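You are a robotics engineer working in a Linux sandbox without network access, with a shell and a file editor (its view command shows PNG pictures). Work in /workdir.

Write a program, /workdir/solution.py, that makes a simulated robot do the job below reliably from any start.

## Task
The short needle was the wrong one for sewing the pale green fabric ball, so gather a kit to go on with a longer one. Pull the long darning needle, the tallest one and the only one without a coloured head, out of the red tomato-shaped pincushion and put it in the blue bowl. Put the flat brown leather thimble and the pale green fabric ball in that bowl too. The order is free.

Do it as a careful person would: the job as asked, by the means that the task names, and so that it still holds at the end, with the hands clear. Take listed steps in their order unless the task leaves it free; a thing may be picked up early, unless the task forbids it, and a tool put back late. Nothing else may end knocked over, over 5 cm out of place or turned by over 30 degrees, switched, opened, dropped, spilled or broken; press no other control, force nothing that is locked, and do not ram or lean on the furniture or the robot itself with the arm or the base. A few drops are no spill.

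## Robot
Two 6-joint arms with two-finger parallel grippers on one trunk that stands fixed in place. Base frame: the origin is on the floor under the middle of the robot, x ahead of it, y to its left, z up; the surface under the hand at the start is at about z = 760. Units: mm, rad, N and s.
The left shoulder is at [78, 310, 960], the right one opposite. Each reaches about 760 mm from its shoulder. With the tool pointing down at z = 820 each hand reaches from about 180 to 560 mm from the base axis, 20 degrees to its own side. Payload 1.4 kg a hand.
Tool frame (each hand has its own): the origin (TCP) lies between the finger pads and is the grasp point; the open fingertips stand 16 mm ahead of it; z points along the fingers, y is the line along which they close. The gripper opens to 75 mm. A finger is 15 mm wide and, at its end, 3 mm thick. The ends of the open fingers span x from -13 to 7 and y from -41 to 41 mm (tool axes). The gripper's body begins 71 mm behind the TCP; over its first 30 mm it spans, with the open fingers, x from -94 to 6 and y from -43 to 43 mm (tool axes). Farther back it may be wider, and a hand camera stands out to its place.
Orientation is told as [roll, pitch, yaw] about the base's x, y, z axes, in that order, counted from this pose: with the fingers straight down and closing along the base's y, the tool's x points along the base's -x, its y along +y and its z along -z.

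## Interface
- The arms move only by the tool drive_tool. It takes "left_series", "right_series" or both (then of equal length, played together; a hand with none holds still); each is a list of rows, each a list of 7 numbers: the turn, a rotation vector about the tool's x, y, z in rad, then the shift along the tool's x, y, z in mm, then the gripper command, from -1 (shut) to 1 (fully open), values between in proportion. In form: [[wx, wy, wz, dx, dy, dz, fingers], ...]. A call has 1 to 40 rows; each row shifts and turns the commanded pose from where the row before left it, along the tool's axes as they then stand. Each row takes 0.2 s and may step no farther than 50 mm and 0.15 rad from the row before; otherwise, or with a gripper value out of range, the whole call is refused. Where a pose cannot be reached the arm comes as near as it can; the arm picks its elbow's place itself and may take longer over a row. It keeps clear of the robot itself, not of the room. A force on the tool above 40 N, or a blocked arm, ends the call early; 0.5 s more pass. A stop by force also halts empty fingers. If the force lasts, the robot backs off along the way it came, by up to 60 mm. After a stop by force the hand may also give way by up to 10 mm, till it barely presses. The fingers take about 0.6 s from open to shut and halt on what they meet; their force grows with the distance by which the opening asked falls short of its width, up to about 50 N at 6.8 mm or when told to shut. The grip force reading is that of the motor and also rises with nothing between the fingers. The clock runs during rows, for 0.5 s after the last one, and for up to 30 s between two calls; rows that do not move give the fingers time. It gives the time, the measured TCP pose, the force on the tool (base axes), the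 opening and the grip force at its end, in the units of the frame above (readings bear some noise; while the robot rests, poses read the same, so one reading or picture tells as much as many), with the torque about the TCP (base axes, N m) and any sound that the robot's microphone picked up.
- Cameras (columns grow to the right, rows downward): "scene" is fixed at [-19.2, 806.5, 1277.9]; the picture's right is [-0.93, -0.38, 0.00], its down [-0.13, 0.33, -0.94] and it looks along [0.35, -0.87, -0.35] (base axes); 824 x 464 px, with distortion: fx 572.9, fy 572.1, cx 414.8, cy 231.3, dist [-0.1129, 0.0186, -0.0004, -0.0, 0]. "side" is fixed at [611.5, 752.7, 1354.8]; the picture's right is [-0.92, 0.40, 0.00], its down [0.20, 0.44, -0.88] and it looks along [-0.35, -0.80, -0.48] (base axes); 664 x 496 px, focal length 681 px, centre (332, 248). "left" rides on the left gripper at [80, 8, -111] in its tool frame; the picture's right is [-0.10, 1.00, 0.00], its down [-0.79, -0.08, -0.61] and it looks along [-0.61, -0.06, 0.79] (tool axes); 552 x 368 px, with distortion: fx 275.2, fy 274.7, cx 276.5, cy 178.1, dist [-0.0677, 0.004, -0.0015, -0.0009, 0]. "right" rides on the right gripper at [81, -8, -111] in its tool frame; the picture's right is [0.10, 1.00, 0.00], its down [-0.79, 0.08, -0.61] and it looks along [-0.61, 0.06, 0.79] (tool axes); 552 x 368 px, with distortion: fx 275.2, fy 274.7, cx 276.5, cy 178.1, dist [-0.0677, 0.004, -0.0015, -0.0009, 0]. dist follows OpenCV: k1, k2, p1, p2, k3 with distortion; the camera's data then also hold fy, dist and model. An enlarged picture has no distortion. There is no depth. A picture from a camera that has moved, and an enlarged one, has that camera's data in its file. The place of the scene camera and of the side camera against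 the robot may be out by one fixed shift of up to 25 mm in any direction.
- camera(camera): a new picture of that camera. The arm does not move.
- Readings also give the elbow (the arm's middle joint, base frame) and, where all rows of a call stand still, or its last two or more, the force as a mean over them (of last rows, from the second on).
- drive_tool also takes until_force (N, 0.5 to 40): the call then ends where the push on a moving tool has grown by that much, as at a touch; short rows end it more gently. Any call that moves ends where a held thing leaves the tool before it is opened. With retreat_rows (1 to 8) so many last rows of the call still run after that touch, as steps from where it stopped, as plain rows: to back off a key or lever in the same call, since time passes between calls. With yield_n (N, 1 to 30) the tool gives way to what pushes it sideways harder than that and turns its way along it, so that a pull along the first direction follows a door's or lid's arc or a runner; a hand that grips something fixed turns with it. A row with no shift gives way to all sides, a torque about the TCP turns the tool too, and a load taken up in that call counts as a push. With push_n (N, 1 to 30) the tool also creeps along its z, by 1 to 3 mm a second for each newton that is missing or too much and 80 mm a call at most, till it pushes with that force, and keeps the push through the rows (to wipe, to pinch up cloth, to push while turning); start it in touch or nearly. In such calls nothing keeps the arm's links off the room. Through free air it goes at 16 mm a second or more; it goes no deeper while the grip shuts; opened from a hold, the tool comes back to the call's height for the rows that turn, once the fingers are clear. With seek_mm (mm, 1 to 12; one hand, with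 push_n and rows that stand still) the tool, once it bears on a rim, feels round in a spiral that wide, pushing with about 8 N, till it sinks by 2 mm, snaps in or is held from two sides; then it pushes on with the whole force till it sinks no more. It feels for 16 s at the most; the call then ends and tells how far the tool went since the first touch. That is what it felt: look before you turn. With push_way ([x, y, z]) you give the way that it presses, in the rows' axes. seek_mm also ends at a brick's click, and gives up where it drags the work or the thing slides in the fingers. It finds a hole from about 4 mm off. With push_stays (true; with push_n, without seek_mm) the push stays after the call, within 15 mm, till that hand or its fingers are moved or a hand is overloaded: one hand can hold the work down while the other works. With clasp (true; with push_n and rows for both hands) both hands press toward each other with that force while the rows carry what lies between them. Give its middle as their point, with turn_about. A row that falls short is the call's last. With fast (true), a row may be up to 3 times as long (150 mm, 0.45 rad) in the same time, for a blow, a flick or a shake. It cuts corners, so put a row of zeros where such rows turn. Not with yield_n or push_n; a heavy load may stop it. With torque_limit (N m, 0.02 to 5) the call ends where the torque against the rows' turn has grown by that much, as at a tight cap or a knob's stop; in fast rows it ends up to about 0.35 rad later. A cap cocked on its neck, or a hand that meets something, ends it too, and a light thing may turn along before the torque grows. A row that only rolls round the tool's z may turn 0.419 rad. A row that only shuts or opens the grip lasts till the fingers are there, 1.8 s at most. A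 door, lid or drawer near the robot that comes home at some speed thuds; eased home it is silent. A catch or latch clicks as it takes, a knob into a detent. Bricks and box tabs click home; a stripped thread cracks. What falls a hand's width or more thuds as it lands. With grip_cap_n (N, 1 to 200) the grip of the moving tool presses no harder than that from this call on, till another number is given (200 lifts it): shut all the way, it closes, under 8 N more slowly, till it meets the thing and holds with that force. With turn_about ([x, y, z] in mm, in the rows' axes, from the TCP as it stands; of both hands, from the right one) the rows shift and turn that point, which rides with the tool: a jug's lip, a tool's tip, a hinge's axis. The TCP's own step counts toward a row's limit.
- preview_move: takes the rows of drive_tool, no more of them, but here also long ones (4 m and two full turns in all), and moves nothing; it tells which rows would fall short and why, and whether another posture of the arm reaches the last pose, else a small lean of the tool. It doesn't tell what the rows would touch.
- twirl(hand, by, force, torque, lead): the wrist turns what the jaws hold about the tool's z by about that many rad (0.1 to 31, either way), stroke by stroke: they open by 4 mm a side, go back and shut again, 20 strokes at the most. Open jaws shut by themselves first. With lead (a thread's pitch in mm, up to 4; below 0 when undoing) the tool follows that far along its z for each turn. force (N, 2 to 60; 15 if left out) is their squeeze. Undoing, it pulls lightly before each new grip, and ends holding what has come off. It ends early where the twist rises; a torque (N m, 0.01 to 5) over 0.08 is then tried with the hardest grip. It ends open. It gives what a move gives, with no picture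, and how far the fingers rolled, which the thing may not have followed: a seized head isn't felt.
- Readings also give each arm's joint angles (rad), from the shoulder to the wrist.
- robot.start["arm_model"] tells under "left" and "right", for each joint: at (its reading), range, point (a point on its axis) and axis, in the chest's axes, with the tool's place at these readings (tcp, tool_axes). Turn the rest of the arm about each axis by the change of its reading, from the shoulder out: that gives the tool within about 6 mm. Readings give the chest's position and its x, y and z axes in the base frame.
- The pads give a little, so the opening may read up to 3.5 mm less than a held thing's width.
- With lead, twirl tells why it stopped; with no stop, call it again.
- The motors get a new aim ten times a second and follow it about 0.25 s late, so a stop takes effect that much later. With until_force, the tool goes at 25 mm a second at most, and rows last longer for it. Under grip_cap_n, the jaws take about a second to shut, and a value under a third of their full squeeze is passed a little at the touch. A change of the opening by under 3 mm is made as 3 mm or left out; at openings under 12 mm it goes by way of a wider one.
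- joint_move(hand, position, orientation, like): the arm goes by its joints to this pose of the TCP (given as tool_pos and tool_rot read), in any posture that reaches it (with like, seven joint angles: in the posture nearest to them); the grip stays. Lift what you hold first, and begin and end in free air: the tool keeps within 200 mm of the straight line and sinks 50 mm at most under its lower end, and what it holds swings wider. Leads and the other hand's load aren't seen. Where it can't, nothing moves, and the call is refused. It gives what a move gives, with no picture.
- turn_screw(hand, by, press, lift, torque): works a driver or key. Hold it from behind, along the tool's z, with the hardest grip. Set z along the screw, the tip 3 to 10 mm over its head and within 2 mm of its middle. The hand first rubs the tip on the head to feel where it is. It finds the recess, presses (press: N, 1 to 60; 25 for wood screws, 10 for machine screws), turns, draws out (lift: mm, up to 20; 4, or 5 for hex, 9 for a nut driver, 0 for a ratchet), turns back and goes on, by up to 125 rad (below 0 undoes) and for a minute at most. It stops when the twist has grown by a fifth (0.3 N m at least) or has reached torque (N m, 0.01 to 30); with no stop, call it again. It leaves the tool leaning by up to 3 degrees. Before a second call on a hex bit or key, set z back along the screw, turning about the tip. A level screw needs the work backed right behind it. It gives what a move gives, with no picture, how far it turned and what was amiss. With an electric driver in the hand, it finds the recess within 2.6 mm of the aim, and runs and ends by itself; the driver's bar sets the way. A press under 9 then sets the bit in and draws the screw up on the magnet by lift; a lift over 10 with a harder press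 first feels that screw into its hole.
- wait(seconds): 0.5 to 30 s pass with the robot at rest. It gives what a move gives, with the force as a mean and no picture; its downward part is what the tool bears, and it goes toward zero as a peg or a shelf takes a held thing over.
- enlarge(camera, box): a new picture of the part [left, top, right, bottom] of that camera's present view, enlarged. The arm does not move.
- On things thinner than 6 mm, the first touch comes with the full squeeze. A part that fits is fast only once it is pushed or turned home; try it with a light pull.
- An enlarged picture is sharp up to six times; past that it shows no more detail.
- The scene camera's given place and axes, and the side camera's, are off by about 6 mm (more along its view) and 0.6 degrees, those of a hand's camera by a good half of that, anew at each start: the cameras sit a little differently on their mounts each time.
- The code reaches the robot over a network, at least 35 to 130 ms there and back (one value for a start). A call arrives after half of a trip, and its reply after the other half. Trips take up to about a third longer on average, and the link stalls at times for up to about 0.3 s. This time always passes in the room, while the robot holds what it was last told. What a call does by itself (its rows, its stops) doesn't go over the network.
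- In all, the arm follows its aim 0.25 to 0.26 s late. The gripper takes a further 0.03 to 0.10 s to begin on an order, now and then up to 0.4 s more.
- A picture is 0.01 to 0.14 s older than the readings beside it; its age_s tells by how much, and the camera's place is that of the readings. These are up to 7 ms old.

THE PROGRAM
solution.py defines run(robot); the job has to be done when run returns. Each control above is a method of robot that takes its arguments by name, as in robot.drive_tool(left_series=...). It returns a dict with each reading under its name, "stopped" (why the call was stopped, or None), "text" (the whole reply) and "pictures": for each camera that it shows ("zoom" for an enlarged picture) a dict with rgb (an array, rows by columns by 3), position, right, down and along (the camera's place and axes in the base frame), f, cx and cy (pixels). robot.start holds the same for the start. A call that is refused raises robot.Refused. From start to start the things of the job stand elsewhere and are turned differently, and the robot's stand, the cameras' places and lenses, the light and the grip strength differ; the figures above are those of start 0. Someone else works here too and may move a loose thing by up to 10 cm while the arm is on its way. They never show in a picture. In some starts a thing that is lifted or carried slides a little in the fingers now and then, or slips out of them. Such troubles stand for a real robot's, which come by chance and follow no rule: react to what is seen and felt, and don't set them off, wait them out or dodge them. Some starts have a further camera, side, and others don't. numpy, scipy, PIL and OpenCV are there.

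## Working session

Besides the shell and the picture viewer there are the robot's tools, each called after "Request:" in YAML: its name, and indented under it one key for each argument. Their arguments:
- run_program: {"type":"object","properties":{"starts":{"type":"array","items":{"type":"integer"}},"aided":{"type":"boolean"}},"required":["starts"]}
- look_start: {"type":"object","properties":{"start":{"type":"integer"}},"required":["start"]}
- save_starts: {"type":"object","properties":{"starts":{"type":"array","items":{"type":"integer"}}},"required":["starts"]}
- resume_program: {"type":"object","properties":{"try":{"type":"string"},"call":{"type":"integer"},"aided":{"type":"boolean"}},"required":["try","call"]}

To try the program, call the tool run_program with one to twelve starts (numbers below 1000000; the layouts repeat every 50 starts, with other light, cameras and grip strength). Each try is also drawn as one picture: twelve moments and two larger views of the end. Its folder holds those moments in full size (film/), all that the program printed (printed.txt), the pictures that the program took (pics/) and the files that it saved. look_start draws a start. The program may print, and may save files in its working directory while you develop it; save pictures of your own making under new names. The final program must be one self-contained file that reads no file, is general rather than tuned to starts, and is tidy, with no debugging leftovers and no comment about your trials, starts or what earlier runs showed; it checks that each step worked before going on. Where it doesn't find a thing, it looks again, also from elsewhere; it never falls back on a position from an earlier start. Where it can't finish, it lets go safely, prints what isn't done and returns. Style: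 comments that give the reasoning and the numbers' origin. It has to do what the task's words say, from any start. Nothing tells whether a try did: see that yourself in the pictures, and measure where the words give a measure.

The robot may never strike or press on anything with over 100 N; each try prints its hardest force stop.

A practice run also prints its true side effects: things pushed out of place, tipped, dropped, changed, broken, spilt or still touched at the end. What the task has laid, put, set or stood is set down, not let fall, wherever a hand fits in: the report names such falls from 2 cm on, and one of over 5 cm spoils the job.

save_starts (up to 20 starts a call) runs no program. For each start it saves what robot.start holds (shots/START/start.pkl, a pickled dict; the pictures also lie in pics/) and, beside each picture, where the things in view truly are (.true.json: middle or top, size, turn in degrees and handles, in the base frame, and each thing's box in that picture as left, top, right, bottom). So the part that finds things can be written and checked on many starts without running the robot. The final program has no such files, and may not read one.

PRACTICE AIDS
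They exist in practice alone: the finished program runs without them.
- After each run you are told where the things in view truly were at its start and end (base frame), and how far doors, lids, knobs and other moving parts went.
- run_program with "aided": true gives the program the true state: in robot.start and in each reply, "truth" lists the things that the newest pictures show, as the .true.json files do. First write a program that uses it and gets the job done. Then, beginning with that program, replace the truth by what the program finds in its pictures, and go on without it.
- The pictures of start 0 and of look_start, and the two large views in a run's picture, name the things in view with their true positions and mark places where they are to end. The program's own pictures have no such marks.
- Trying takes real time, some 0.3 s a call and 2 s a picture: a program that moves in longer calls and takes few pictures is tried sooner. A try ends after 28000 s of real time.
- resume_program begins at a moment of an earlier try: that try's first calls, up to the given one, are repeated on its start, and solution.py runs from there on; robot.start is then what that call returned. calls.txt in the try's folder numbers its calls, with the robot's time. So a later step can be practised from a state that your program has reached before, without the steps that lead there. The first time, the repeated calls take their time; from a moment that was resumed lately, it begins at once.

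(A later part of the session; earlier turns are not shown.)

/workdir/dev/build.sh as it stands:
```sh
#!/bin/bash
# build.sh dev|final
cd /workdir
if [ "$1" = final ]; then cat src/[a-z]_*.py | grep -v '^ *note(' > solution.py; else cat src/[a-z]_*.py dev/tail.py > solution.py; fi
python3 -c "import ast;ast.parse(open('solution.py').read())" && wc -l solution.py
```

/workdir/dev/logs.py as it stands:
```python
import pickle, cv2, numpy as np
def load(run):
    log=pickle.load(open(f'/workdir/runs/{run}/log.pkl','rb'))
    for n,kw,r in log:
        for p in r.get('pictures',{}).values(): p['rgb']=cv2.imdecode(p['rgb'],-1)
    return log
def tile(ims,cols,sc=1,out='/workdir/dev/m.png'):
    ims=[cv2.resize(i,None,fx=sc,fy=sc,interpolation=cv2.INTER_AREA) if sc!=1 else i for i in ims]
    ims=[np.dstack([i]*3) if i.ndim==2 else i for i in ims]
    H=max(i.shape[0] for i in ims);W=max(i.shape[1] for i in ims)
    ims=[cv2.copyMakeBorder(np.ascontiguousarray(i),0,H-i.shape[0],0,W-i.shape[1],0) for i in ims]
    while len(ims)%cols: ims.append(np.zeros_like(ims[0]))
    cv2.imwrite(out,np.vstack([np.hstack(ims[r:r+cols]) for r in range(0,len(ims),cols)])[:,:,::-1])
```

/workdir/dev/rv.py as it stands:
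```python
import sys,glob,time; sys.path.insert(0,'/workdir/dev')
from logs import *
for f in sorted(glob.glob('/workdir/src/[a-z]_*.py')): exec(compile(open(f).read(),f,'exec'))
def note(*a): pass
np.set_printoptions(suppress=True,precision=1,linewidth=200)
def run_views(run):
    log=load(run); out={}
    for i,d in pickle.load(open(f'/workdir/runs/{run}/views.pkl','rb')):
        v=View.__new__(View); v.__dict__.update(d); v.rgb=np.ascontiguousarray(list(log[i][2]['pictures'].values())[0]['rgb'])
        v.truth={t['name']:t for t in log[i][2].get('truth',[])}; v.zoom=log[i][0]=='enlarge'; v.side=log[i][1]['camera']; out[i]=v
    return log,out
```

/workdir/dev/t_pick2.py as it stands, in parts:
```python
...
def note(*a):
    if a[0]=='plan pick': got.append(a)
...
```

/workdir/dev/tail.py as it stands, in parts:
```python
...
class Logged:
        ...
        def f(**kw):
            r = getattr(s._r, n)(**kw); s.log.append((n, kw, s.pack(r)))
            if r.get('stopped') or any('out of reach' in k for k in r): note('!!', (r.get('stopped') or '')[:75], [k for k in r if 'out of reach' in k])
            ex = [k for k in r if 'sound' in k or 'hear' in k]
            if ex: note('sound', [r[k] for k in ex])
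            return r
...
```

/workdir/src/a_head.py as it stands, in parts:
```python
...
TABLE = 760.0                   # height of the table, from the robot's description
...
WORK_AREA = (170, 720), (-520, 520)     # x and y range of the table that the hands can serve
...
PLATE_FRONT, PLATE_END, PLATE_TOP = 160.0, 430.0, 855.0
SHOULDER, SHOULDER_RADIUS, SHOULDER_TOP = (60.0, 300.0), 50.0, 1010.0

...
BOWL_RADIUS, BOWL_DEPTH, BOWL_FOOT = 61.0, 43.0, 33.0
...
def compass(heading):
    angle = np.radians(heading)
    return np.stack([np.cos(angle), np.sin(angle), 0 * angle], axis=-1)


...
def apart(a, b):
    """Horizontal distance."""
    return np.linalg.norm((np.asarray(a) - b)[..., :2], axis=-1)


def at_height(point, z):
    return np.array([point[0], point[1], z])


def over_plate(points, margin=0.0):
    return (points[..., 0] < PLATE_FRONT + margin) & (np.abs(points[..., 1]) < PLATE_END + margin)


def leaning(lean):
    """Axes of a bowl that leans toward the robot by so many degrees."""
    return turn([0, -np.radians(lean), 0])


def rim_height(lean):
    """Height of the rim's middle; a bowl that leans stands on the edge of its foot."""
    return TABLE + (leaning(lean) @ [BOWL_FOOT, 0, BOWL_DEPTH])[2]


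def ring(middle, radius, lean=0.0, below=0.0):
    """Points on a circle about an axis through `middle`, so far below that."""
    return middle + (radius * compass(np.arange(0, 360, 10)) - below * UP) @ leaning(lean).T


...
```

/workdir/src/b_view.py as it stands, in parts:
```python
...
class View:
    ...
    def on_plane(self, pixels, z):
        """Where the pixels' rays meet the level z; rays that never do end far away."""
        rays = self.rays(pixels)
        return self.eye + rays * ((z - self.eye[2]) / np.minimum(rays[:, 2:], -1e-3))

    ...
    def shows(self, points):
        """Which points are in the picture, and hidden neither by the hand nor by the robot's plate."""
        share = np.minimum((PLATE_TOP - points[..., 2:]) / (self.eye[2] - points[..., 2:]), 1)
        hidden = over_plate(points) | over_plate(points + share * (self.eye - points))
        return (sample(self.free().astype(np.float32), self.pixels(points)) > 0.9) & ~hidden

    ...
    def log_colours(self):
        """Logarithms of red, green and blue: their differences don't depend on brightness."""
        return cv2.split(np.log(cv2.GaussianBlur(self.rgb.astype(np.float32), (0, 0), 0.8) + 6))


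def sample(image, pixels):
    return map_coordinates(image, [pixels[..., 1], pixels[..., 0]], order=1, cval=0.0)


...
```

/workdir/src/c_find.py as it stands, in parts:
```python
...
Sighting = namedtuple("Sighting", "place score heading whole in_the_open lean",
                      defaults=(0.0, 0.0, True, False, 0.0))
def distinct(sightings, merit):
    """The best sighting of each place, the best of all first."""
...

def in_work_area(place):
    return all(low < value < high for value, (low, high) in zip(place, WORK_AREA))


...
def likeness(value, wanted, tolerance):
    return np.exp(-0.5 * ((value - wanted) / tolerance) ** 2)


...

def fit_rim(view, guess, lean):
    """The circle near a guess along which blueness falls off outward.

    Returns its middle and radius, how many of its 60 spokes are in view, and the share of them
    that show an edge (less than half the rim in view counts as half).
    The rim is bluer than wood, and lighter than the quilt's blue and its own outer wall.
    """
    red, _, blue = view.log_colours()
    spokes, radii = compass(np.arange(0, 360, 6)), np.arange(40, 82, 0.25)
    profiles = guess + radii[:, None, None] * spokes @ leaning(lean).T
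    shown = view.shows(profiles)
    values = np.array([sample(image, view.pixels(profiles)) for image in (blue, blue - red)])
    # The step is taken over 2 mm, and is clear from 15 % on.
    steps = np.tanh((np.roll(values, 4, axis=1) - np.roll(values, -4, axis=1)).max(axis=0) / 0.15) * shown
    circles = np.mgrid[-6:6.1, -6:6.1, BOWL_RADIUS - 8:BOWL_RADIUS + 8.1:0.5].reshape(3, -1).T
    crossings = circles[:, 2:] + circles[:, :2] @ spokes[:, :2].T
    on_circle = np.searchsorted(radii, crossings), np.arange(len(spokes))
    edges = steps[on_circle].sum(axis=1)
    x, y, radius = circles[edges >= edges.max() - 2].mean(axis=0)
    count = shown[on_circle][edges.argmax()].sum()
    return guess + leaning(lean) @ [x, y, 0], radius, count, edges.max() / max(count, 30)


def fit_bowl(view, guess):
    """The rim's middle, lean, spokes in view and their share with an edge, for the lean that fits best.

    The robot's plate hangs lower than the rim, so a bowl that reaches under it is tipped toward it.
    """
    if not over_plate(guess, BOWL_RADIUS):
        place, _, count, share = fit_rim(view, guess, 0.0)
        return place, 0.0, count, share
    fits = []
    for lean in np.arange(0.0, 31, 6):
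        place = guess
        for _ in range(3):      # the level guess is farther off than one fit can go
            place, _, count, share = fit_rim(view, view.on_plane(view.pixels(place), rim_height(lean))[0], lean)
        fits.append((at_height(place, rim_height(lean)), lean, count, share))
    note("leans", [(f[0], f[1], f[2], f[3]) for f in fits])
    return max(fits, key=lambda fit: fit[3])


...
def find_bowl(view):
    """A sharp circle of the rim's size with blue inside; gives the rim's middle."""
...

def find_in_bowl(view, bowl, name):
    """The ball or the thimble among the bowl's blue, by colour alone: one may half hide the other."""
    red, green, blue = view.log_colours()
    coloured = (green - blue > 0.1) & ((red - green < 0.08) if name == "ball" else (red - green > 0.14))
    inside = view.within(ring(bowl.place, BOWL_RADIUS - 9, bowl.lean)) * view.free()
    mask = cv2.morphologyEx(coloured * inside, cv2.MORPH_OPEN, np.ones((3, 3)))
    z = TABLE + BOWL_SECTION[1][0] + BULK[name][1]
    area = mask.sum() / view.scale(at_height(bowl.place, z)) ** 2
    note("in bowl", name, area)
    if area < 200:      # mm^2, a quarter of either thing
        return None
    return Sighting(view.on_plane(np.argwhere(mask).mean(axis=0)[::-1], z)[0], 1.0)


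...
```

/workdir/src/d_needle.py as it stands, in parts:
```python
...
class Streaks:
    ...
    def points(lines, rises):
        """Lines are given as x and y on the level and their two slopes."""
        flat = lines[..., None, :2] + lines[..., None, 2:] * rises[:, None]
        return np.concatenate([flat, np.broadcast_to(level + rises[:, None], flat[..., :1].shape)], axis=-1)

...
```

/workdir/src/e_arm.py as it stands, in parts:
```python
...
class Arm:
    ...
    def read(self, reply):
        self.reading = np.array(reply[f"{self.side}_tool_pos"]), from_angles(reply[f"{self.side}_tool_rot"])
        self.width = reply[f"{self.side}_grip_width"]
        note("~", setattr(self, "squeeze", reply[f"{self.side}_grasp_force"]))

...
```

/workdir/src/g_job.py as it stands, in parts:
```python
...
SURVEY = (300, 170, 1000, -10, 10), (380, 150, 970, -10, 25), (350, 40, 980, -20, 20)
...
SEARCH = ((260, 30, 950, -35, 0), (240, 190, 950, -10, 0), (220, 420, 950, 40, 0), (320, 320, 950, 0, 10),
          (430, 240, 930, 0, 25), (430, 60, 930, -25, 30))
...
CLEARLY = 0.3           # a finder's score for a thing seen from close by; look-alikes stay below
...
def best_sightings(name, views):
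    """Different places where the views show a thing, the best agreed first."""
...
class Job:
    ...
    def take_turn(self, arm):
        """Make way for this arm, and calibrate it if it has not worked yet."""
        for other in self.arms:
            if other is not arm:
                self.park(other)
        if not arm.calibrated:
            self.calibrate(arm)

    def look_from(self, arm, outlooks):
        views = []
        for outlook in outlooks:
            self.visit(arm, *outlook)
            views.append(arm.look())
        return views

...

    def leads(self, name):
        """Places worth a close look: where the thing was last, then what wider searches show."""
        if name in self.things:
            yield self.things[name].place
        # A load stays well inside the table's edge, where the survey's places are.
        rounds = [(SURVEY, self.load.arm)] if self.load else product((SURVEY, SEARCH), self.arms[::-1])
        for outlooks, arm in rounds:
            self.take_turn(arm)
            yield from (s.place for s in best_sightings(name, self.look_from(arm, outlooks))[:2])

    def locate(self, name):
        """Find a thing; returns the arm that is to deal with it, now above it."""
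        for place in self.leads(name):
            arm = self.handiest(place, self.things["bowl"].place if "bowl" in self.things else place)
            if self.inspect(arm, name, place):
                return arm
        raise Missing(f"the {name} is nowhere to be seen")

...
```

```bash
cd /workdir; python3 - <<'E'
import pickle
l=pickle.load(open('runs/050_start145/log.pkl','rb'))
for i in (193,196,197,200,162,72,75,124):
    n,k,r=l[i]; print(i,n,r['left_tool_pos'],r['left_tool_rot'],r['left_grip_width'],{a:b for a,b in r.items() if 'reach' in a})
E
cat dev/plate.py | head -50; grep -n "WORK_AREA =" dev/src_042/*.py; grep -n "\[2[1-9].\]" runs/050_start145/notes.txt | grep -v "leans\|sight pin\|sight thimble\|sight ball\|step" | cut -c1-140 | head -40; grep -n "" runs/050_start145/calls.txt | sed -n '1,12p'
```

```text
193 drive_tool [203.0, 218.8, 859.2] [0.007, 0.021, -0.573] 18.4 {}
196 drive_tool [202.9, 218.8, 859.1] [0.007, 0.021, -0.573] 18.4 {'left hand out of reach, approached as far as the arm can': "row 2 (row 2: the arm would meet the robot's body; short by 7.0 mm and 0.0 rad)"}
197 drive_tool [202.9, 218.8, 859.1] [0.007, 0.021, -0.573] 18.4 {'left hand out of reach, approached as far as the arm can': "row 1 (row 1: the arm would meet the robot's body; short by 6.0 mm and 0.017 rad)"}
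200 drive_tool [203.8, 218.6, 858.3] [0.007, 0.016, -0.571] 18.4 {'left hand out of reach, approached as far as the arm can': "row 2 (row 2: the arm would meet the robot's body; short by 6.0 mm and 0.0 rad)"}
162 drive_tool [191.0, 230.5, 878.9] [0.04, 0.042, -0.196] 74.7 {'left hand out of reach, approached as far as the arm can': "row 18 (row 18: the arm would meet the robot's body; short by 1.0 mm and 0.122 rad)"}
72 drive_tool [207.8, 231.9, 905.8] [0.007, -0.12, -0.609] 75.0 {'left hand out of reach, approached as far as the arm can': "row 9 (row 9: the arm would meet the robot's body; short by 10.0 mm and 0.035 rad)"}
75 drive_tool [204.3, 193.1, 888.5] [0.014, -0.161, -0.74] 75.0 {'left hand out of reach, approached as far as the arm can': "row 7 (row 7: the arm would meet the robot's body; short by 8.0 mm and 0.0 rad)"}
124 drive_tool [205.2, 423.1, 885.8] [0.035, -0.232, 0.723] 75.0 {'left hand out of reach, approached as far as the arm can': "row 4 (row 4: the arm would meet the robot's body; short by 4.0 mm and 0.087 rad)"}
import pickle,sys,cv2,numpy as np
from itertools import product
def proj(p,P):
    ax=np.array([p['right'],p['down'],p['along']]); l=(np.array(P,float)-p['position'])@ax.T
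    K=np.array([[p['f'],0,p['cx']],[0,p.get('fy',p['f']),p['cy']],[0,0,1]])
    return cv2.projectPoints(l.reshape(-1,1,3),np.zeros(3),np.zeros(3),K,np.array(p.get('dist',[0]*5),float))[0][:,0]
x0,x1,y,z0,z1=map(float,sys.argv[1:6])
ims=[]
for s,c in [(45,'side'),(145,'scene'),(195,'side'),(95,'side')]:
    st=pickle.load(open(f'shots/{s}/start.pkl','rb')); p=st['pictures'][c]
    im=(255*(p['rgb'][:,:,::-1]/255.)**0.6).astype(np.uint8); im=cv2.resize(im,None,fx=1.3,fy=1.3,interpolation=cv2.INTER_CUBIC)
    C=np.array(list(product((x0,x1),(-y,y),(z0,z1)))); q=proj(p,C)*1.3
    for i in range(8):
        for j in range(i):
            if (C[i]!=C[j]).sum()==1: cv2.line(im,tuple(q[i].astype(int)),tuple(q[j].astype(int)),(0,255,0),1)
    ims.append(cv2.copyMakeBorder(im,0,650,0,900,0)[:645,:865])
cv2.imwrite('dev/m.png',np.vstack([np.hstack(ims[:2]),np.hstack(ims[2:])]))
dev/src_042/a_head.py:20:WORK_AREA = (190, 720), (-480, 480)     # x and y range of the table that the hands can serve
98:[211] sight bowl (([204.1 218.2 808.9] 0.61 0.00 False))
99:[211] rim [-0.2 -0.   0.1]
100:[211] set down thimble [ -5.1   0.3 -17.7] axes z [ 0. -0. -1.] x [-0.9  0.5 -0. ]
101:[212] !!  (left hand out of reach, approached as far as the arm can)
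102:[212] TROUBLE thimble the arm could not go all the way
103:[213] !!  (left hand out of reach, approached as far as the arm can)
104:[216] !!  (left hand out of reach, approached as far as the arm can)
107:[218] sight bowl (([201.2 218.9 811.1] 0.54 0.00 False))
108:[218] rim [-0.9  0.8  2.1]
109:[218] set down thimble [-10.1  -0.8 -18.2] axes z [-0.1 -0.1 -1. ] x [-0.9  0.5  0. ]
110:[219] !!  (left hand out of reach, approached as far as the arm can)
111:[219] TROUBLE thimble the arm could not go all the way
112:[221] !! stopped in row 11 (left hand): the held thing left the tool; the commanded  ()
114:[224] sight bowl ()
117:[224] tilt ball 20
118:[224] plan pick ball 10 54.00 heading -5.83 tilt 20.00
120:[228] sight bowl ()
124:[232] centre ball wander 0.54 roll -0.68 aside 0.93 along 1.39 46.00
130:[240] touch ball [ 0.3 -0.4 -1. ]
131:[241] grip ball 25.30 16.60 [0.8 0.  0.2]
133:[248] sight bowl (([207.3 219.2 808.9] 0.31 0.00 False))
134:[248] rim [ 2.4 -0.1 -3.9]
135:[248] set down ball [-20.   -0.  -22.7] axes z [ 0.  0. -1.] x [-1.  0. -0.]
136:[249] lag 3.63
137:[252] bowl shows 4 4
138:[253] down ball [0.7 0.1 1.7] middle z 784.89 24.30 17.40
139:[257] !!  (left hand out of reach, approached as far as the arm can)
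140:[262] sight bowl (([216.7 215.  803. ] 0.55 0.00 True))
141:[264] in bowl ball 901.43
143:[267] sight bowl (([199.3 219.8 813.7] 0.77 0.00 True))
144:[269] in bowl thimble 0.00
148:[272] sight bowl ()
151:[272] tilt thimble 0
152:[272] plan pick thimble 10 46.00 heading -17.96 tilt 0.00
154:[276] sight bowl ()
158:[280] centre thimble wander 0.43 roll -0.52 aside 0.84 along 1.27 47.00
163:[287] touch thimble [-0.8  0.2 -3.2]
164:[288] grip thimble 18.20 17.20 [-1.4  1.   0. ]
165:[293] !! stopped in row 9 (left hand): the held thing left the tool; the commanded p ()
166:[293] TROUBLE thimble the thimble is not in the fingers
1:1 1.0 s drive_tool
2:2 2.8 s drive_tool
3:3 5.6 s drive_tool
4:4 7.8 s drive_tool
5:5 8.5 s drive_tool
6:6 10.3 s drive_tool
7:7 12.5 s drive_tool
8:8 14.9 s drive_tool
9:9 16.0 s wait
10:10 16.1 s camera
11:11 17.6 s drive_tool
12:12 18.7 s wait
```

```bash
cd /workdir; cat > dev/t_lean.py <<'E'
import sys; sys.path.insert(0,'/workdir/dev')
from rv import *
import rv
for run in sys.argv[1:]:
    log,V=run_views(run)
    T=[(i,t['centre'],t.get('tilt')) for i,(n,k,r) in enumerate(log) for t in r.get('truth',[]) if t['name']=='scrap bowl']
    for i,v in V.items():
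        if v.zoom: continue
        _,C,tilt=min(T,key=lambda t:abs(t[0]-i))
        got=[]; rv.note=lambda *a: got.append(a[1]) if a[0]=='leans' else None
        S=list(find_bowl(v))
        for fits in got:
            if min(apart(f[0],C) for f in fits)<25 and max(f[3] for f in fits)>0.4:
                print(run[4:],i,C[0],tilt,'|',' '.join(f"{f[1]:.0f}:({f[0][0]:.0f},{f[0][1]:.0f}){f[3]*max(f[2],30):.0f}/{f[2]}" for f in fits))
E
python3 dev/t_lean.py 050_start95 050_start145 049_start45
```

```text
start95 55 204.0 25 | 0:(200,205)23/43 6:(202,198)25/46 12:(200,198)24/49 18:(211,210)34/60 24:(205,202)33/50 30:(198,188)30/43
start95 74 204.0 25 | 0:(218,200)35/54 6:(213,203)34/39 12:(208,207)30/39 18:(202,212)30/33 24:(210,210)26/49 30:(208,215)25/46
start95 107 205.0 24 | 0:(200,205)23/43 6:(203,198)25/45 12:(201,199)24/42 18:(212,213)36/60 24:(206,205)35/50 30:(199,188)30/45
start95 152 205.0 24 | 0:(206,227)28/41 6:(204,226)28/39 12:(201,223)27/40 18:(199,220)28/30 24:(197,218)27/29 30:(196,217)26/27
start95 156 205.0 24 | 0:(208,227)33/44 6:(205,226)33/42 12:(203,225)34/43 18:(198,220)31/41 24:(195,218)32/32 30:(198,218)29/49
start95 160 205.0 24 | 0:(208,217)21/39 6:(202,222)25/34 12:(201,219)23/35 18:(201,213)25/38 24:(194,219)25/25 30:(199,214)25/36
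start95 171 207.0 22 | 0:(208,209)26/42 6:(207,209)30/41 12:(205,213)34/42 18:(205,216)38/44 24:(204,217)39/44 30:(203,218)35/45
start95 210 208.0 20 | 0:(214,217)38/45 6:(208,220)39/43 12:(203,221)40/41 18:(201,222)40/41 24:(198,223)39/41 30:(197,223)39/41
start95 212 208.0 20 | 0:(214,217)38/45 6:(208,219)39/43 12:(203,221)40/41 18:(201,222)40/41 24:(198,222)39/41 30:(197,223)38/41
start95 255 208.0 20 | 0:(222,218)23/26 6:(215,218)24/26 12:(209,218)24/26 18:(203,218)22/24 24:(199,218)22/24 30:(196,218)22/22
start95 265 209.0 20 | 0:(215,213)35/44 6:(209,216)36/42 12:(204,217)38/40 18:(201,218)39/41 24:(199,219)39/41 30:(198,219)38/41
start95 267 209.0 20 | 0:(215,213)35/44 6:(209,216)37/42 12:(204,217)38/40 18:(202,218)39/41 24:(199,219)39/41 30:(198,219)38/41
start145 55 204.0 25 | 0:(205,202)22/46 6:(207,197)24/49 12:(206,195)24/49 18:(210,201)28/52 24:(212,202)34/55 30:(203,185)30/45
start145 101 205.0 24 | 0:(205,202)22/50 6:(207,197)24/51 12:(208,193)25/49 18:(215,207)33/60 24:(212,203)34/54 30:(203,185)30/45
start145 148 205.0 24 | 0:(207,233)32/45 6:(204,230)30/37 12:(201,226)27/32 18:(197,220)28/29 24:(194,217)27/27 30:(192,215)25/26
start145 152 205.0 24 | 0:(208,227)34/44 6:(206,227)34/44 12:(201,222)31/32 18:(196,218)30/30 24:(194,217)30/30 30:(193,216)29/30
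start145 156 205.0 24 | 0:(208,224)23/36 6:(203,222)23/33 12:(203,220)24/36 18:(198,222)24/29 24:(194,219)23/32 30:(200,215)27/35
start145 167 207.0 22 | 0:(209,210)27/42 6:(207,211)31/41 12:(207,215)35/43 18:(206,217)39/43 24:(205,218)40/46 30:(204,219)35/45
start145 195 207.0 22 | 0:(213,215)26/33 6:(208,216)27/32 12:(205,217)29/30 18:(201,218)28/30 24:(199,219)28/30 30:(197,219)27/29
start145 199 207.0 22 | 0:(212,216)26/31 6:(208,217)27/32 12:(204,218)29/30 18:(200,219)28/30 24:(198,219)28/30 30:(196,220)27/29
start145 203 207.0 22 | 0:(213,216)25/32 6:(208,217)27/32 12:(204,218)29/30 18:(200,219)28/30 24:(198,220)27/30 30:(197,220)27/29
start145 207 207.0 22 | 0:(212,216)26/31 6:(207,217)27/32 12:(204,218)28/29 18:(201,219)28/30 24:(198,220)27/30 30:(197,220)27/29
start145 211 207.0 22 | 0:(212,216)25/32 6:(208,217)27/32 12:(204,218)28/29 18:(201,219)28/30 24:(198,220)27/29 30:(197,220)27/29
start145 218 207.0 22 | 0:(211,215)23/32 6:(206,218)25/30 12:(204,217)27/30 18:(201,219)27/28 24:(198,220)26/28 30:(196,221)25/28
start145 248 207.0 21 | 0:(223,219)22/25 6:(215,219)22/23 12:(207,219)22/23 18:(201,219)21/23 24:(197,220)21/21 30:(196,220)20/21
start145 267 208.0 21 | 0:(215,215)37/45 6:(210,217)38/42 12:(206,218)38/41 18:(203,219)39/41 24:(201,219)38/41 30:(199,220)38/40
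start145 269 208.0 21 | 0:(216,215)37/45 6:(210,217)38/42 12:(206,218)38/41 18:(203,219)38/40 24:(201,220)38/40 30:(199,220)38/40
start145 299 208.0 21 | 0:(207,212)23/39 6:(206,209)28/39 12:(207,215)33/42 18:(206,217)37/43 24:(204,219)37/43 30:(203,221)34/44
start145 299 208.0 21 | 0:(207,213)22/44 6:(206,210)27/38 12:(206,215)31/40 18:(206,218)36/41 24:(204,220)36/42 30:(202,221)33/42
start145 301 208.0 21 | 0:(207,212)23/39 6:(206,209)28/39 12:(207,215)33/42 18:(206,217)38/44 24:(204,219)36/42 30:(203,221)33/44
start145 301 208.0 21 | 0:(207,214)22/44 6:(206,211)27/40 12:(206,215)31/40 18:(206,218)36/42 24:(203,220)36/42 30:(202,221)34/42
start45 52 204.0 25 | 0:(198,209)22/45 6:(199,204)23/43 12:(198,201)23/43 18:(205,208)28/47 24:(198,196)29/43 30:(197,190)27/43
start45 71 204.0 25 | 0:(219,201)31/58 6:(212,207)34/49 12:(206,211)32/38 18:(201,215)30/34 24:(198,217)30/33 30:(196,218)30/34
start45 95 205.0 24 | 0:(198,209)22/43 6:(199,204)23/43 12:(198,201)23/42 18:(205,207)29/47 24:(199,196)29/43 30:(198,191)27/43
start45 139 205.0 24 | 0:(209,229)34/45 6:(206,226)33/44 12:(202,223)32/45 18:(197,218)31/31 24:(195,217)32/32 30:(194,216)29/30
start45 142 205.0 24 | 0:(209,234)34/49 6:(205,229)29/35 12:(201,225)28/32 18:(196,220)29/29 24:(194,219)29/29 30:(193,217)26/27
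start45 146 210.0 19 | 0:(216,221)22/56 6:(215,222)22/50 12:(214,223)22/49 18:(213,225)22/48 24:(213,227)22/40 30:(212,231)20/39
```

```bash
cd /workdir; python3 - <<'E'
p='src/c_find.py'; s=open(p).read()
a=s.index('def fit_rim'); b=s.index('def find_in_bowl')
new='''def fit_rim(view, guess, lean):
    """The circle near a guess along which blueness falls off outward.

    Returns its middle and radius, and how many of its 60 spokes are in view and show an edge.
    The rim is bluer than wood, and lighter than the quilt's blue and its own outer wall.
    """
    red, _, blue = view.log_colours()
    spokes, radii = compass(np.arange(0, 360, 6)), np.arange(40, 82, 0.25)
    profiles = guess + radii[:, None, None] * spokes @ leaning(lean).T
    shown = view.shows(profiles)
    values = np.array([sample(image, view.pixels(profiles)) for image in (blue, blue - red)])
    # The step is taken over 2 mm, and is clear from 15 % on.
    steps = np.tanh((np.roll(values, 4, axis=1) - np.roll(values, -4, axis=1)).max(axis=0) / 0.15) * shown
    circles = np.mgrid[-6:6.1, -6:6.1, BOWL_RADIUS - 8:BOWL_RADIUS + 8.1:0.5].reshape(3, -1).T
    crossings = circles[:, 2:] + circles[:, :2] @ spokes[:, :2].T
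    on_circle = np.searchsorted(radii, crossings), np.arange(len(spokes))
    edges = steps[on_circle].sum(axis=1)
    x, y, radius = circles[edges >= edges.max() - 2].mean(axis=0)
    return guess + leaning(lean) @ [x, y, 0], radius, shown[on_circle][edges.argmax()].sum(), edges.max()


def fit_bowl(view, guess):
    """The rim's middle, lean, spokes in view and spokes with an edge, for the lean that fits best.

    The robot's plate hangs lower than the rim, so a bowl that reaches under it is tipped toward it.
    """
    place, _, count, edges = fit_rim(view, guess, 0.0)
    fits = [(place, 0.0, count, edges)]
    if over_plate(guess, BOWL_RADIUS + 20):     # taken as level, a tipped bowl seems 20 farther out
        for lean in np.arange(6.0, 31, 6):
            place, z = guess, rim_height(lean)
            for _ in range(3):      # the level guess is farther off than one fit can go
                place, _, count, edges = fit_rim(view, view.on_plane(view.pixels(place), z)[0], lean)
            if over_plate(ring(place, BOWL_RADIUS, lean)).any():
                fits.append((at_height(place, z), lean, count, edges))
        note("leans", [(f[0], f[1], f[2], f[3]) for f in fits])
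    return max(fits, key=lambda fit: fit[3] / max(fit[2], 20))


def range_bowl(view, bowl):
    """The rim's middle with its true distance, which its known size gives to about 1 %."""
    middle, radius, _, _ = fit_rim(view, bowl.place, bowl.lean)
    return view.eye + (middle - view.eye) * BOWL_RADIUS / radius


def find_bowl(view):
    """A sharp circle of the rim's size with plain blue inside; gives the rim's middle."""
    red, green, blue = view.log_colours()
    # A map of the rim's level in cells of 2 mm, and on it the look of a bowl round each cell.
    cells = np.stack(np.meshgrid(*(np.arange(low - 70, high + 70, 2.0) for low, high in WORK_AREA),
                                 TABLE + BOWL_DEPTH, indexing="ij"), axis=-1)[:, :, 0]
    pixels, shown = view.pixels(cells), view.shows(cells).astype(np.float32)
    offsets = np.mgrid[-70:71:2.0, -70:71:2.0]
    distance = np.hypot(*offsets) + 1e-9
    disc, rim = (distance < BOWL_RADIUS - 6) * 1.0, likeness(distance, BOWL_RADIUS, 3)

    def mean_over(kernel, image):
        """Mean over the part in view; less than a third in view counts as a third."""
        weight = np.maximum(cv2.filter2D(shown, -1, np.abs(kernel)), np.abs(kernel).sum() / 3)
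        return cv2.filter2D(image * shown, -1, kernel) / weight

    blues = mean_over(disc, sample(np.float32((blue - red > 0.05) & (green - red > 0)), pixels))
    # From pixel to pixel the glaze varies by under 4 %, the quilt's dotted blue by 10 %.
    grain = cv2.GaussianBlur(np.abs(green - cv2.GaussianBlur(green, (0, 0), 2)), (0, 0), 2)
    plain = mean_over(disc, sample(grain, pixels) > 0.06) < 0.5
    inward = 0
    for image in (blue, blue - red):
        slope = np.gradient(sample(image, pixels))
        slope = slope / (np.hypot(*slope) + 0.05) * cv2.erode(shown, np.ones((3, 3)))
        inward = inward - sum(mean_over(rim * offset / distance, part) for offset, part in zip(offsets, slope))
    looks = np.maximum(inward, 0) * blues ** 2
    peaks = (looks == cv2.dilate(looks, np.ones((15, 15)))) & (looks > 0.02) & plain & in_work_area(cells)
    for peak in np.argsort(-looks[peaks])[:3]:
        place, lean, count, edges = fit_bowl(view, cells[peaks][peak])
        score = (edges / max(count, 30) * blues[peaks][peak]) ** 2
        yield Sighting(place, score, whole=count > 33, lean=lean)


'''
s=s[:a]+new+s[b:]
s=s.replace('''def in_work_area(place):
    return all(low < value < high for value, (low, high) in zip(place, WORK_AREA))
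''','''def in_work_area(points):
    low, high = np.transpose(WORK_AREA)
    return np.all((low < points[..., :2]) & (points[..., :2] < high), axis=-1)
''')
open(p,'w').write(s)
p='src/a_head.py'; s=open(p).read()
s=s.replace("(60.0, 300.0), 50.0, 1010.0","(60.0, 300.0), 75.0, 1010.0")
open(p,'w').write(s)
p='src/g_job.py'; s=open(p).read()
old=s[s.index('    def leads'):s.index('    def locate')]
new='''    def leads(self, name):
        """Places worth a close look: where the thing was, what wider searches show, at last their faint hints."""
        if name in self.things:
            yield self.things[name].place
        # A load stays well inside the table's edge, where the survey's places are.
        rounds = [(SURVEY, self.load.arm)] if self.load else product((SURVEY, SEARCH), self.arms[::-1])
        hints = []
        for outlooks, arm in rounds:
            self.take_turn(arm)
            found = best_sightings(name, self.look_from(arm, outlooks))[:2]
            yield from (s.place for s in found if s.score > CLEARLY)
            hints += [s for s in found if s.score <= CLEARLY]
        yield from (s.place for s in distinct(hints, lambda s: s.score)[:3])

'''
s=s.replace(old,new)
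open(p,'w').write(s)
E
cp dev/bowl_rows.pkl dev/bowl_rows_old.pkl; time python3 dev/t_bowl.py '03[689]_*' '04[5-9]_*' '050_*' && python3 - <<'E'
import pickle,numpy as np
np.set_printoptions(suppress=True,linewidth=200)
D={}
for k,f in enumerate(('bowl_rows_old','bowl_rows')):
    R=pickle.load(open(f'/workdir/dev/{f}.pkl','rb')); a=np.array([r[2:] for r in R],float)
    t=a[:,0]<45; fa=a[:,0]>110
    P=[0,1,5,25,50,75,95,99,100]
    print(t.sum(),fa.sum(),'true',np.percentile(a[t,1],P).round(2),'false',np.percentile(a[fa,1],P).round(2))
    for r in R:
        if r[2]<45: D.setdefault(r[:2],[0,0]); D[r[:2]][k]=max(D[r[:2]][k],r[3])
for key,(o,n) in D.items():
    if abs(o-n)>0.08: print(key,round(o,2),round(n,2))
E
```

```text
754 1123 true [0.05 0.06 0.09 0.45 0.68 0.84 0.97 0.99 1.  ] false [0.05 0.05 0.05 0.07 0.09 0.12 0.19 0.26 0.52]
761 999 true [0.05 0.06 0.08 0.44 0.68 0.84 0.97 0.99 1.  ] false [0.05 0.05 0.05 0.07 0.09 0.12 0.18 0.21 0.26]
('047_start45', 11) 0.68 0.79
('048_start45', 40) 0.82 0.9
('050_start145', 77) 0.61 0.87
('050_start145', 262) 0.55 0.8
('050_start145', 264) 0.55 0.8
('050_start95', 80) 0.46 0.85
('050_start95', 152) 0.89 0.74
real	2m8.309s
user	3m16.352s
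sys	0m3.478s
```

```bash
cd /workdir; dev/build.sh dev
```

```text
1627 solution.py
```

Request:
run_program:
  starts: [45,145,195]
  aided: true

```text
start 45: the program ran to its end; ended at 361 s after 234 calls; force stops 0; side effects: none; picture: runs/051_start45/film.png
truly, at the start (base frame, mm): scrap bowl middle [204.0, 221.0, 793.0], turned 68.0 degrees; leather thimble middle [392.0, 153.0, 766.0], turned 149.0 degrees; fabric ball middle [325.0, 141.0, 775.0], turned -45.0 degrees; glass-headed pin middle [240.0, 420.0, 802.0], turned 126.0 degrees; glass-headed pin middle [221.0, 419.0, 804.0], turned 75.0 degrees; glass-headed pin middle [247.0, 438.0, 804.0], turned 178.0 degrees; pincushion middle [227.0, 439.0, 782.0], turned 135.0 degrees; glass-headed pin middle [242.0, 456.0, 802.0], turned -131.0 degrees; stray fabric scrap middle [455.0, 441.0, 766.0], its own corners [[440.0, 448.0, 766.0], [456.0, 431.0, 766.0], [465.0, 439.0, 766.0], [458.0, 448.0, 766.0]], 100% lying open; frosted craft mat middle [413.0, 555.0, 765.0], turned -45.0 degrees; fabric scrap middle [535.0, 427.0, 766.0], its own corners [[529.0, 429.0, 766.0], [534.0, 420.0, 766.0], [541.0, 423.0, 766.0], [534.0, 435.0, 767.0]], 100% lying open; stray fabric scrap middle [448.0, 556.0, 766.0], its own corners [[437.0, 552.0, 766.0], [439.0, 545.0, 766.0], [465.0, 564.0, 766.0], [451.0, 563.0, 766.0]], 100% lying open; fabric scrap middle [544.0, 440.0, 766.0], its own corners [[534.0, 437.0, 767.0], [538.0, 429.0, 766.0], [553.0, 442.0, 766.0], [551.0, 452.0, 766.0]], 100% lying open; fabric scrap middle [540.0, 467.0, 766.0], its own corners [[529.0, 474.0, 766.0], [544.0, 457.0, 766.0], [547.0, 460.0, 766.0], [540.0, 479.0, 767.0]], 100% lying open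; thread spool middle [451.0, 619.0, 791.0], turned 179.0 degrees; small aluminium pot middle [620.0, 471.0, 796.0], turned -40.0 degrees
truly, at the end (base frame, mm): long darning needle middle [203.0, 232.0, 774.0], turned -146.0 degrees; scrap bowl middle [209.0, 220.0, 791.0], turned 66.0 degrees; leather thimble middle [202.0, 215.0, 780.0], turned -158.0 degrees; fabric ball middle [177.0, 218.0, 786.0], turned 6.0 degrees; pincushion middle [224.0, 444.0, 782.0], turned 136.0 degrees; stray fabric scrap middle [455.0, 441.0, 766.0], its own corners [[440.0, 448.0, 766.0], [456.0, 431.0, 766.0], [465.0, 439.0, 766.0], [458.0, 448.0, 766.0]], 100% lying open; frosted craft mat middle [413.0, 555.0, 765.0], turned -45.0 degrees; fabric scrap middle [535.0, 427.0, 766.0], its own corners [[529.0, 429.0, 766.0], [534.0, 420.0, 766.0], [541.0, 423.0, 766.0], [534.0, 435.0, 767.0]], 100% lying open; pot of finished beads middle [81.0, 739.0, 790.0], turned 55.0 degrees; sewing box lid middle [652.0, 255.0, 813.0], turned to -0.0 degrees (shut 0.0, open 93.0); finished fabric bead middle [81.0, 739.0, 777.0], turned -45.0 degrees
truly, parts that move: sewing box lid turns from 0 (shut) to 93 (open) degrees: -0 at the start, -0 to -0 on the way, -0 at the end; bail of the small aluminium pot turns from 0 (shut) to 165 (open) degrees: -0 at the start, -0 to -0 on the way, -0 at the end; top drawer of the notions chest slides from 0 (shut) to 140 (open) mm: 0 at the start, 0 to 0 on the way, 0 at the end; bail of the pot of finished beads turns from 0 (shut) to 165 (open) degrees: -0 at the start, -0 to -0 on the way, -0 at the end; second drawer of the notions chest slides from 0 (shut) to 140 (open) mm: 0 at the start, 0 to 0 on the way, 0 at the end; third drawer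 of the notions chest slides from 0 (shut) to 140 (open) mm: 0 at the start, 0 to 0 on the way, 0 at the end; bottom drawer of the notions chest slides from 0 (shut) to 140 (open) mm: 0 at the start, 0 to 0 on the way, 0 at the end
All three things are in the bowl.

start 145: the program ran to its end; ended at 363 s after 240 calls; force stops 0; side effects: none; picture: runs/051_start145/film.png
truly, at the start (base frame, mm): scrap bowl middle [204.0, 221.0, 793.0], turned 68.0 degrees; leather thimble middle [392.0, 153.0, 766.0], turned 149.0 degrees; fabric ball middle [325.0, 141.0, 775.0], turned -45.0 degrees; glass-headed pin middle [240.0, 420.0, 802.0], turned 126.0 degrees; glass-headed pin middle [247.0, 438.0, 804.0], turned 178.0 degrees; pincushion middle [227.0, 439.0, 782.0], turned 135.0 degrees; stray fabric scrap middle [455.0, 441.0, 766.0], its own corners [[440.0, 448.0, 766.0], [456.0, 431.0, 766.0], [465.0, 439.0, 766.0], [458.0, 448.0, 766.0]], 100% lying open; frosted craft mat middle [413.0, 555.0, 765.0], turned -45.0 degrees; fabric scrap middle [535.0, 427.0, 766.0], its own corners [[529.0, 429.0, 766.0], [534.0, 420.0, 766.0], [541.0, 423.0, 766.0], [534.0, 435.0, 767.0]], 100% lying open; stray fabric scrap middle [448.0, 556.0, 766.0], its own corners [[437.0, 552.0, 766.0], [439.0, 545.0, 766.0], [465.0, 564.0, 766.0], [451.0, 563.0, 766.0]], 100% lying open; fabric scrap middle [544.0, 440.0, 766.0], its own corners [[534.0, 437.0, 767.0], [538.0, 429.0, 766.0], [553.0, 442.0, 766.0], [551.0, 452.0, 766.0]], 100% lying open; fabric scrap middle [541.0, 448.0, 766.0], its own corners [[531.0, 445.0, 766.0], [536.0, 435.0, 766.0], [552.0, 451.0, 766.0], [545.0, 460.0, 766.0]], 100% lying open; fabric scrap middle [540.0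, 467.0, 766.0], its own corners [[529.0, 474.0, 766.0], [544.0, 457.0, 766.0], [547.0, 460.0, 766.0], [540.0, 479.0, 767.0]], 100% lying open; stray fabric scrap middle [512.0, 525.0, 766.0], its own corners [[506.0, 521.0, 766.0], [515.0, 520.0, 766.0], [517.0, 527.0, 767.0], [508.0, 532.0, 766.0]], 100% lying open; stray fabric scrap middle [508.0, 550.0, 766.0], its own corners [[498.0, 547.0, 766.0], [498.0, 547.0, 766.0], [521.0, 548.0, 766.0], [503.0, 557.0, 766.0]], 100% lying open; stray fabric scrap middle [521.0, 541.0, 766.0], its own corners [[513.0, 542.0, 766.0], [521.0, 538.0, 766.0], [532.0, 536.0, 766.0], [520.0, 549.0, 766.0]], 100% lying open
truly, at the end (base frame, mm): long darning needle middle [183.0, 230.0, 773.0], turned -126.0 degrees; scrap bowl middle [208.0, 220.0, 791.0], turned 66.0 degrees; leather thimble middle [188.0, 232.0, 779.0], turned 68.0 degrees; fabric ball middle [199.0, 212.0, 790.0], turned -37.0 degrees; pincushion middle [222.0, 439.0, 782.0], turned 140.0 degrees; stray fabric scrap middle [455.0, 441.0, 766.0], its own corners [[440.0, 448.0, 766.0], [456.0, 431.0, 766.0], [465.0, 439.0, 766.0], [458.0, 448.0, 766.0]], 100% lying open; frosted craft mat middle [413.0, 555.0, 765.0], turned -45.0 degrees; stray fabric scrap middle [448.0, 556.0, 766.0], its own corners [[437.0, 552.0, 766.0], [439.0, 545.0, 766.0], [465.0, 564.0, 766.0], [451.0, 563.0, 766.0]], 100% lying open; fabric scrap middle [535.0, 427.0, 766.0], its own corners [[529.0, 429.0, 766.0], [534.0, 420.0, 766.0], [541.0, 423.0, 766.0], [534.0, 435.0, 767.0]], 100% lying open; thread spool middle [451.0, 619.0, 791.0], turned 179.0 degrees; stray fabric scrap middle [512.0, 525.0, 766.0], its own corners [[506.0, 521.0, 766.0], [515.0, 520.0, 766.0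], [517.0, 527.0, 767.0], [508.0, 532.0, 766.0]], 100% lying open; stray fabric scrap middle [508.0, 550.0, 766.0], its own corners [[498.0, 547.0, 766.0], [498.0, 547.0, 766.0], [521.0, 548.0, 766.0], [503.0, 557.0, 766.0]], 100% lying open; stray fabric scrap middle [521.0, 541.0, 766.0], its own corners [[513.0, 542.0, 766.0], [521.0, 538.0, 766.0], [532.0, 536.0, 766.0], [520.0, 549.0, 766.0]], 100% lying open; small aluminium pot middle [620.0, 471.0, 796.0], turned -40.0 degrees; finished fabric bead middle [74.0, 711.0, 777.0], turned -45.0 degrees; pot of finished beads middle [81.0, 739.0, 790.0], turned 55.0 degrees
truly, parts that move: sewing box lid turns from 0 (shut) to 93 (open) degrees: -0 at the start, -0 to -0 on the way, -0 at the end; bail of the small aluminium pot turns from 0 (shut) to 165 (open) degrees: -0 at the start, -0 to -0 on the way, -0 at the end; second drawer of the notions chest slides from 0 (shut) to 140 (open) mm: 0 at the start, 0 to 0 on the way, 0 at the end; third drawer of the notions chest slides from 0 (shut) to 140 (open) mm: 0 at the start, 0 to 0 on the way, 0 at the end; bottom drawer of the notions chest slides from 0 (shut) to 140 (open) mm: 0 at the start, 0 to 0 on the way, 0 at the end
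All three things are in the bowl.

start 195: the program ran to its end; ended at 386 s after 255 calls; force stops 0; side effects: none; picture: runs/051_start195/film.png
truly, at the start (base frame, mm): scrap bowl middle [204.0, 221.0, 793.0], turned 68.0 degrees; leather thimble middle [392.0, 153.0, 766.0], turned 149.0 degrees; fabric ball middle [325.0, 141.0, 775.0], turned -45.0 degrees; glass-headed pin middle [240.0, 420.0, 802.0], turned 126.0 degrees; glass-headed pin middle [247.0, 438.0, 804.0], turned 178.0 degrees; pincushion middle [227.0, 439.0, 782.0], turned 135.0 degrees; stray fabric scrap middle [455.0, 441.0, 766.0], its own corners [[440.0, 448.0, 766.0], [456.0, 431.0, 766.0], [465.0, 439.0, 766.0], [458.0, 448.0, 766.0]], 100% lying open; frosted craft mat middle [413.0, 555.0, 765.0], turned -45.0 degrees; stray fabric scrap middle [448.0, 556.0, 766.0], its own corners [[437.0, 552.0, 766.0], [439.0, 545.0, 766.0], [465.0, 564.0, 766.0], [451.0, 563.0, 766.0]], 100% lying open; fabric scrap middle [544.0, 440.0, 766.0], its own corners [[534.0, 437.0, 767.0], [538.0, 429.0, 766.0], [553.0, 442.0, 766.0], [551.0, 452.0, 766.0]], 100% lying open; fabric scrap middle [541.0, 448.0, 766.0], its own corners [[531.0, 445.0, 766.0], [536.0, 435.0, 766.0], [552.0, 451.0, 766.0], [545.0, 460.0, 766.0]], 100% lying open; fabric scrap middle [540.0, 467.0, 766.0], its own corners [[529.0, 474.0, 766.0], [544.0, 457.0, 766.0], [547.0, 460.0, 766.0], [540.0, 479.0, 767.0]], 100% lying open; fabric scrap middle [556.0, 465.0, 766.0], its own corners [[546.0, 463.0, 766.0], [553.0, 458.0, 766.0], [568.0, 468.0, 767.0], [557.0, 472.0, 766.0]], 100% lying open; stray fabric scrap middle [547.0, 511.0, 766.0], its own corners [[538.0, 509.0, 766.0],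 [546.0, 501.0, 766.0], [555.0, 513.0, 766.0], [547.0, 519.0, 766.0]], 100% lying open; thread spool middle [451.0, 619.0, 791.0], turned 179.0 degrees; small aluminium pot middle [620.0, 471.0, 796.0], turned -40.0 degrees
truly, at the end (base frame, mm): long darning needle middle [185.0, 219.0, 772.0], turned -105.0 degrees; scrap bowl middle [209.0, 220.0, 791.0], turned 66.0 degrees; leather thimble middle [203.0, 215.0, 780.0], turned -156.0 degrees; fabric ball middle [176.0, 220.0, 787.0], turned 43.0 degrees; pincushion middle [223.0, 439.0, 782.0], turned 140.0 degrees; stray fabric scrap middle [455.0, 441.0, 766.0], its own corners [[440.0, 448.0, 766.0], [456.0, 431.0, 766.0], [465.0, 439.0, 766.0], [458.0, 448.0, 766.0]], 100% lying open; frosted craft mat middle [413.0, 555.0, 765.0], turned -45.0 degrees; thread spool middle [451.0, 619.0, 791.0], turned 179.0 degrees; fabric scrap middle [544.0, 440.0, 766.0], its own corners [[534.0, 437.0, 767.0], [538.0, 429.0, 766.0], [553.0, 442.0, 766.0], [551.0, 452.0, 766.0]], 100% lying open; fabric scrap middle [540.0, 467.0, 766.0], its own corners [[529.0, 474.0, 766.0], [544.0, 457.0, 766.0], [547.0, 460.0, 766.0], [540.0, 479.0, 767.0]], 100% lying open; fabric scrap middle [556.0, 465.0, 766.0], its own corners [[546.0, 463.0, 766.0], [553.0, 458.0, 766.0], [568.0, 468.0, 767.0], [557.0, 472.0, 766.0]], 100% lying open; stray fabric scrap middle [547.0, 511.0, 766.0], its own corners [[538.0, 509.0, 766.0], [546.0, 501.0, 766.0], [555.0, 513.0, 766.0], [547.0, 519.0, 766.0]], 100% lying open; small aluminium pot middle [620.0, 471.0, 796.0], turned -40.0 degrees; bail of the small aluminium pot middle [658.0, 438.0, 828.0], turned to -0.0 degrees (shut 0.0, open 165.0); pot of finished beads middle [81.0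, 739.0, 790.0], turned 55.0 degrees; sewing box lid middle [652.0, 255.0, 813.0], turned to -0.0 degrees (shut 0.0, open 93.0)
truly, parts that move: sewing box lid turns from 0 (shut) to 93 (open) degrees: -0 at the start, -0 to -0 on the way, -0 at the end; top drawer of the notions chest slides from 0 (shut) to 140 (open) mm: 0 at the start, 0 to 0 on the way, 0 at the end; bail of the small aluminium pot turns from 0 (shut) to 165 (open) degrees: -0 at the start, -0 to -0 on the way, -0 at the end; second drawer of the notions chest slides from 0 (shut) to 140 (open) mm: 0 at the start, 0 to 0 on the way, 0 at the end; third drawer of the notions chest slides from 0 (shut) to 140 (open) mm: 0 at the start, 0 to 0 on the way, 0 at the end
All three things are in the bowl.
```

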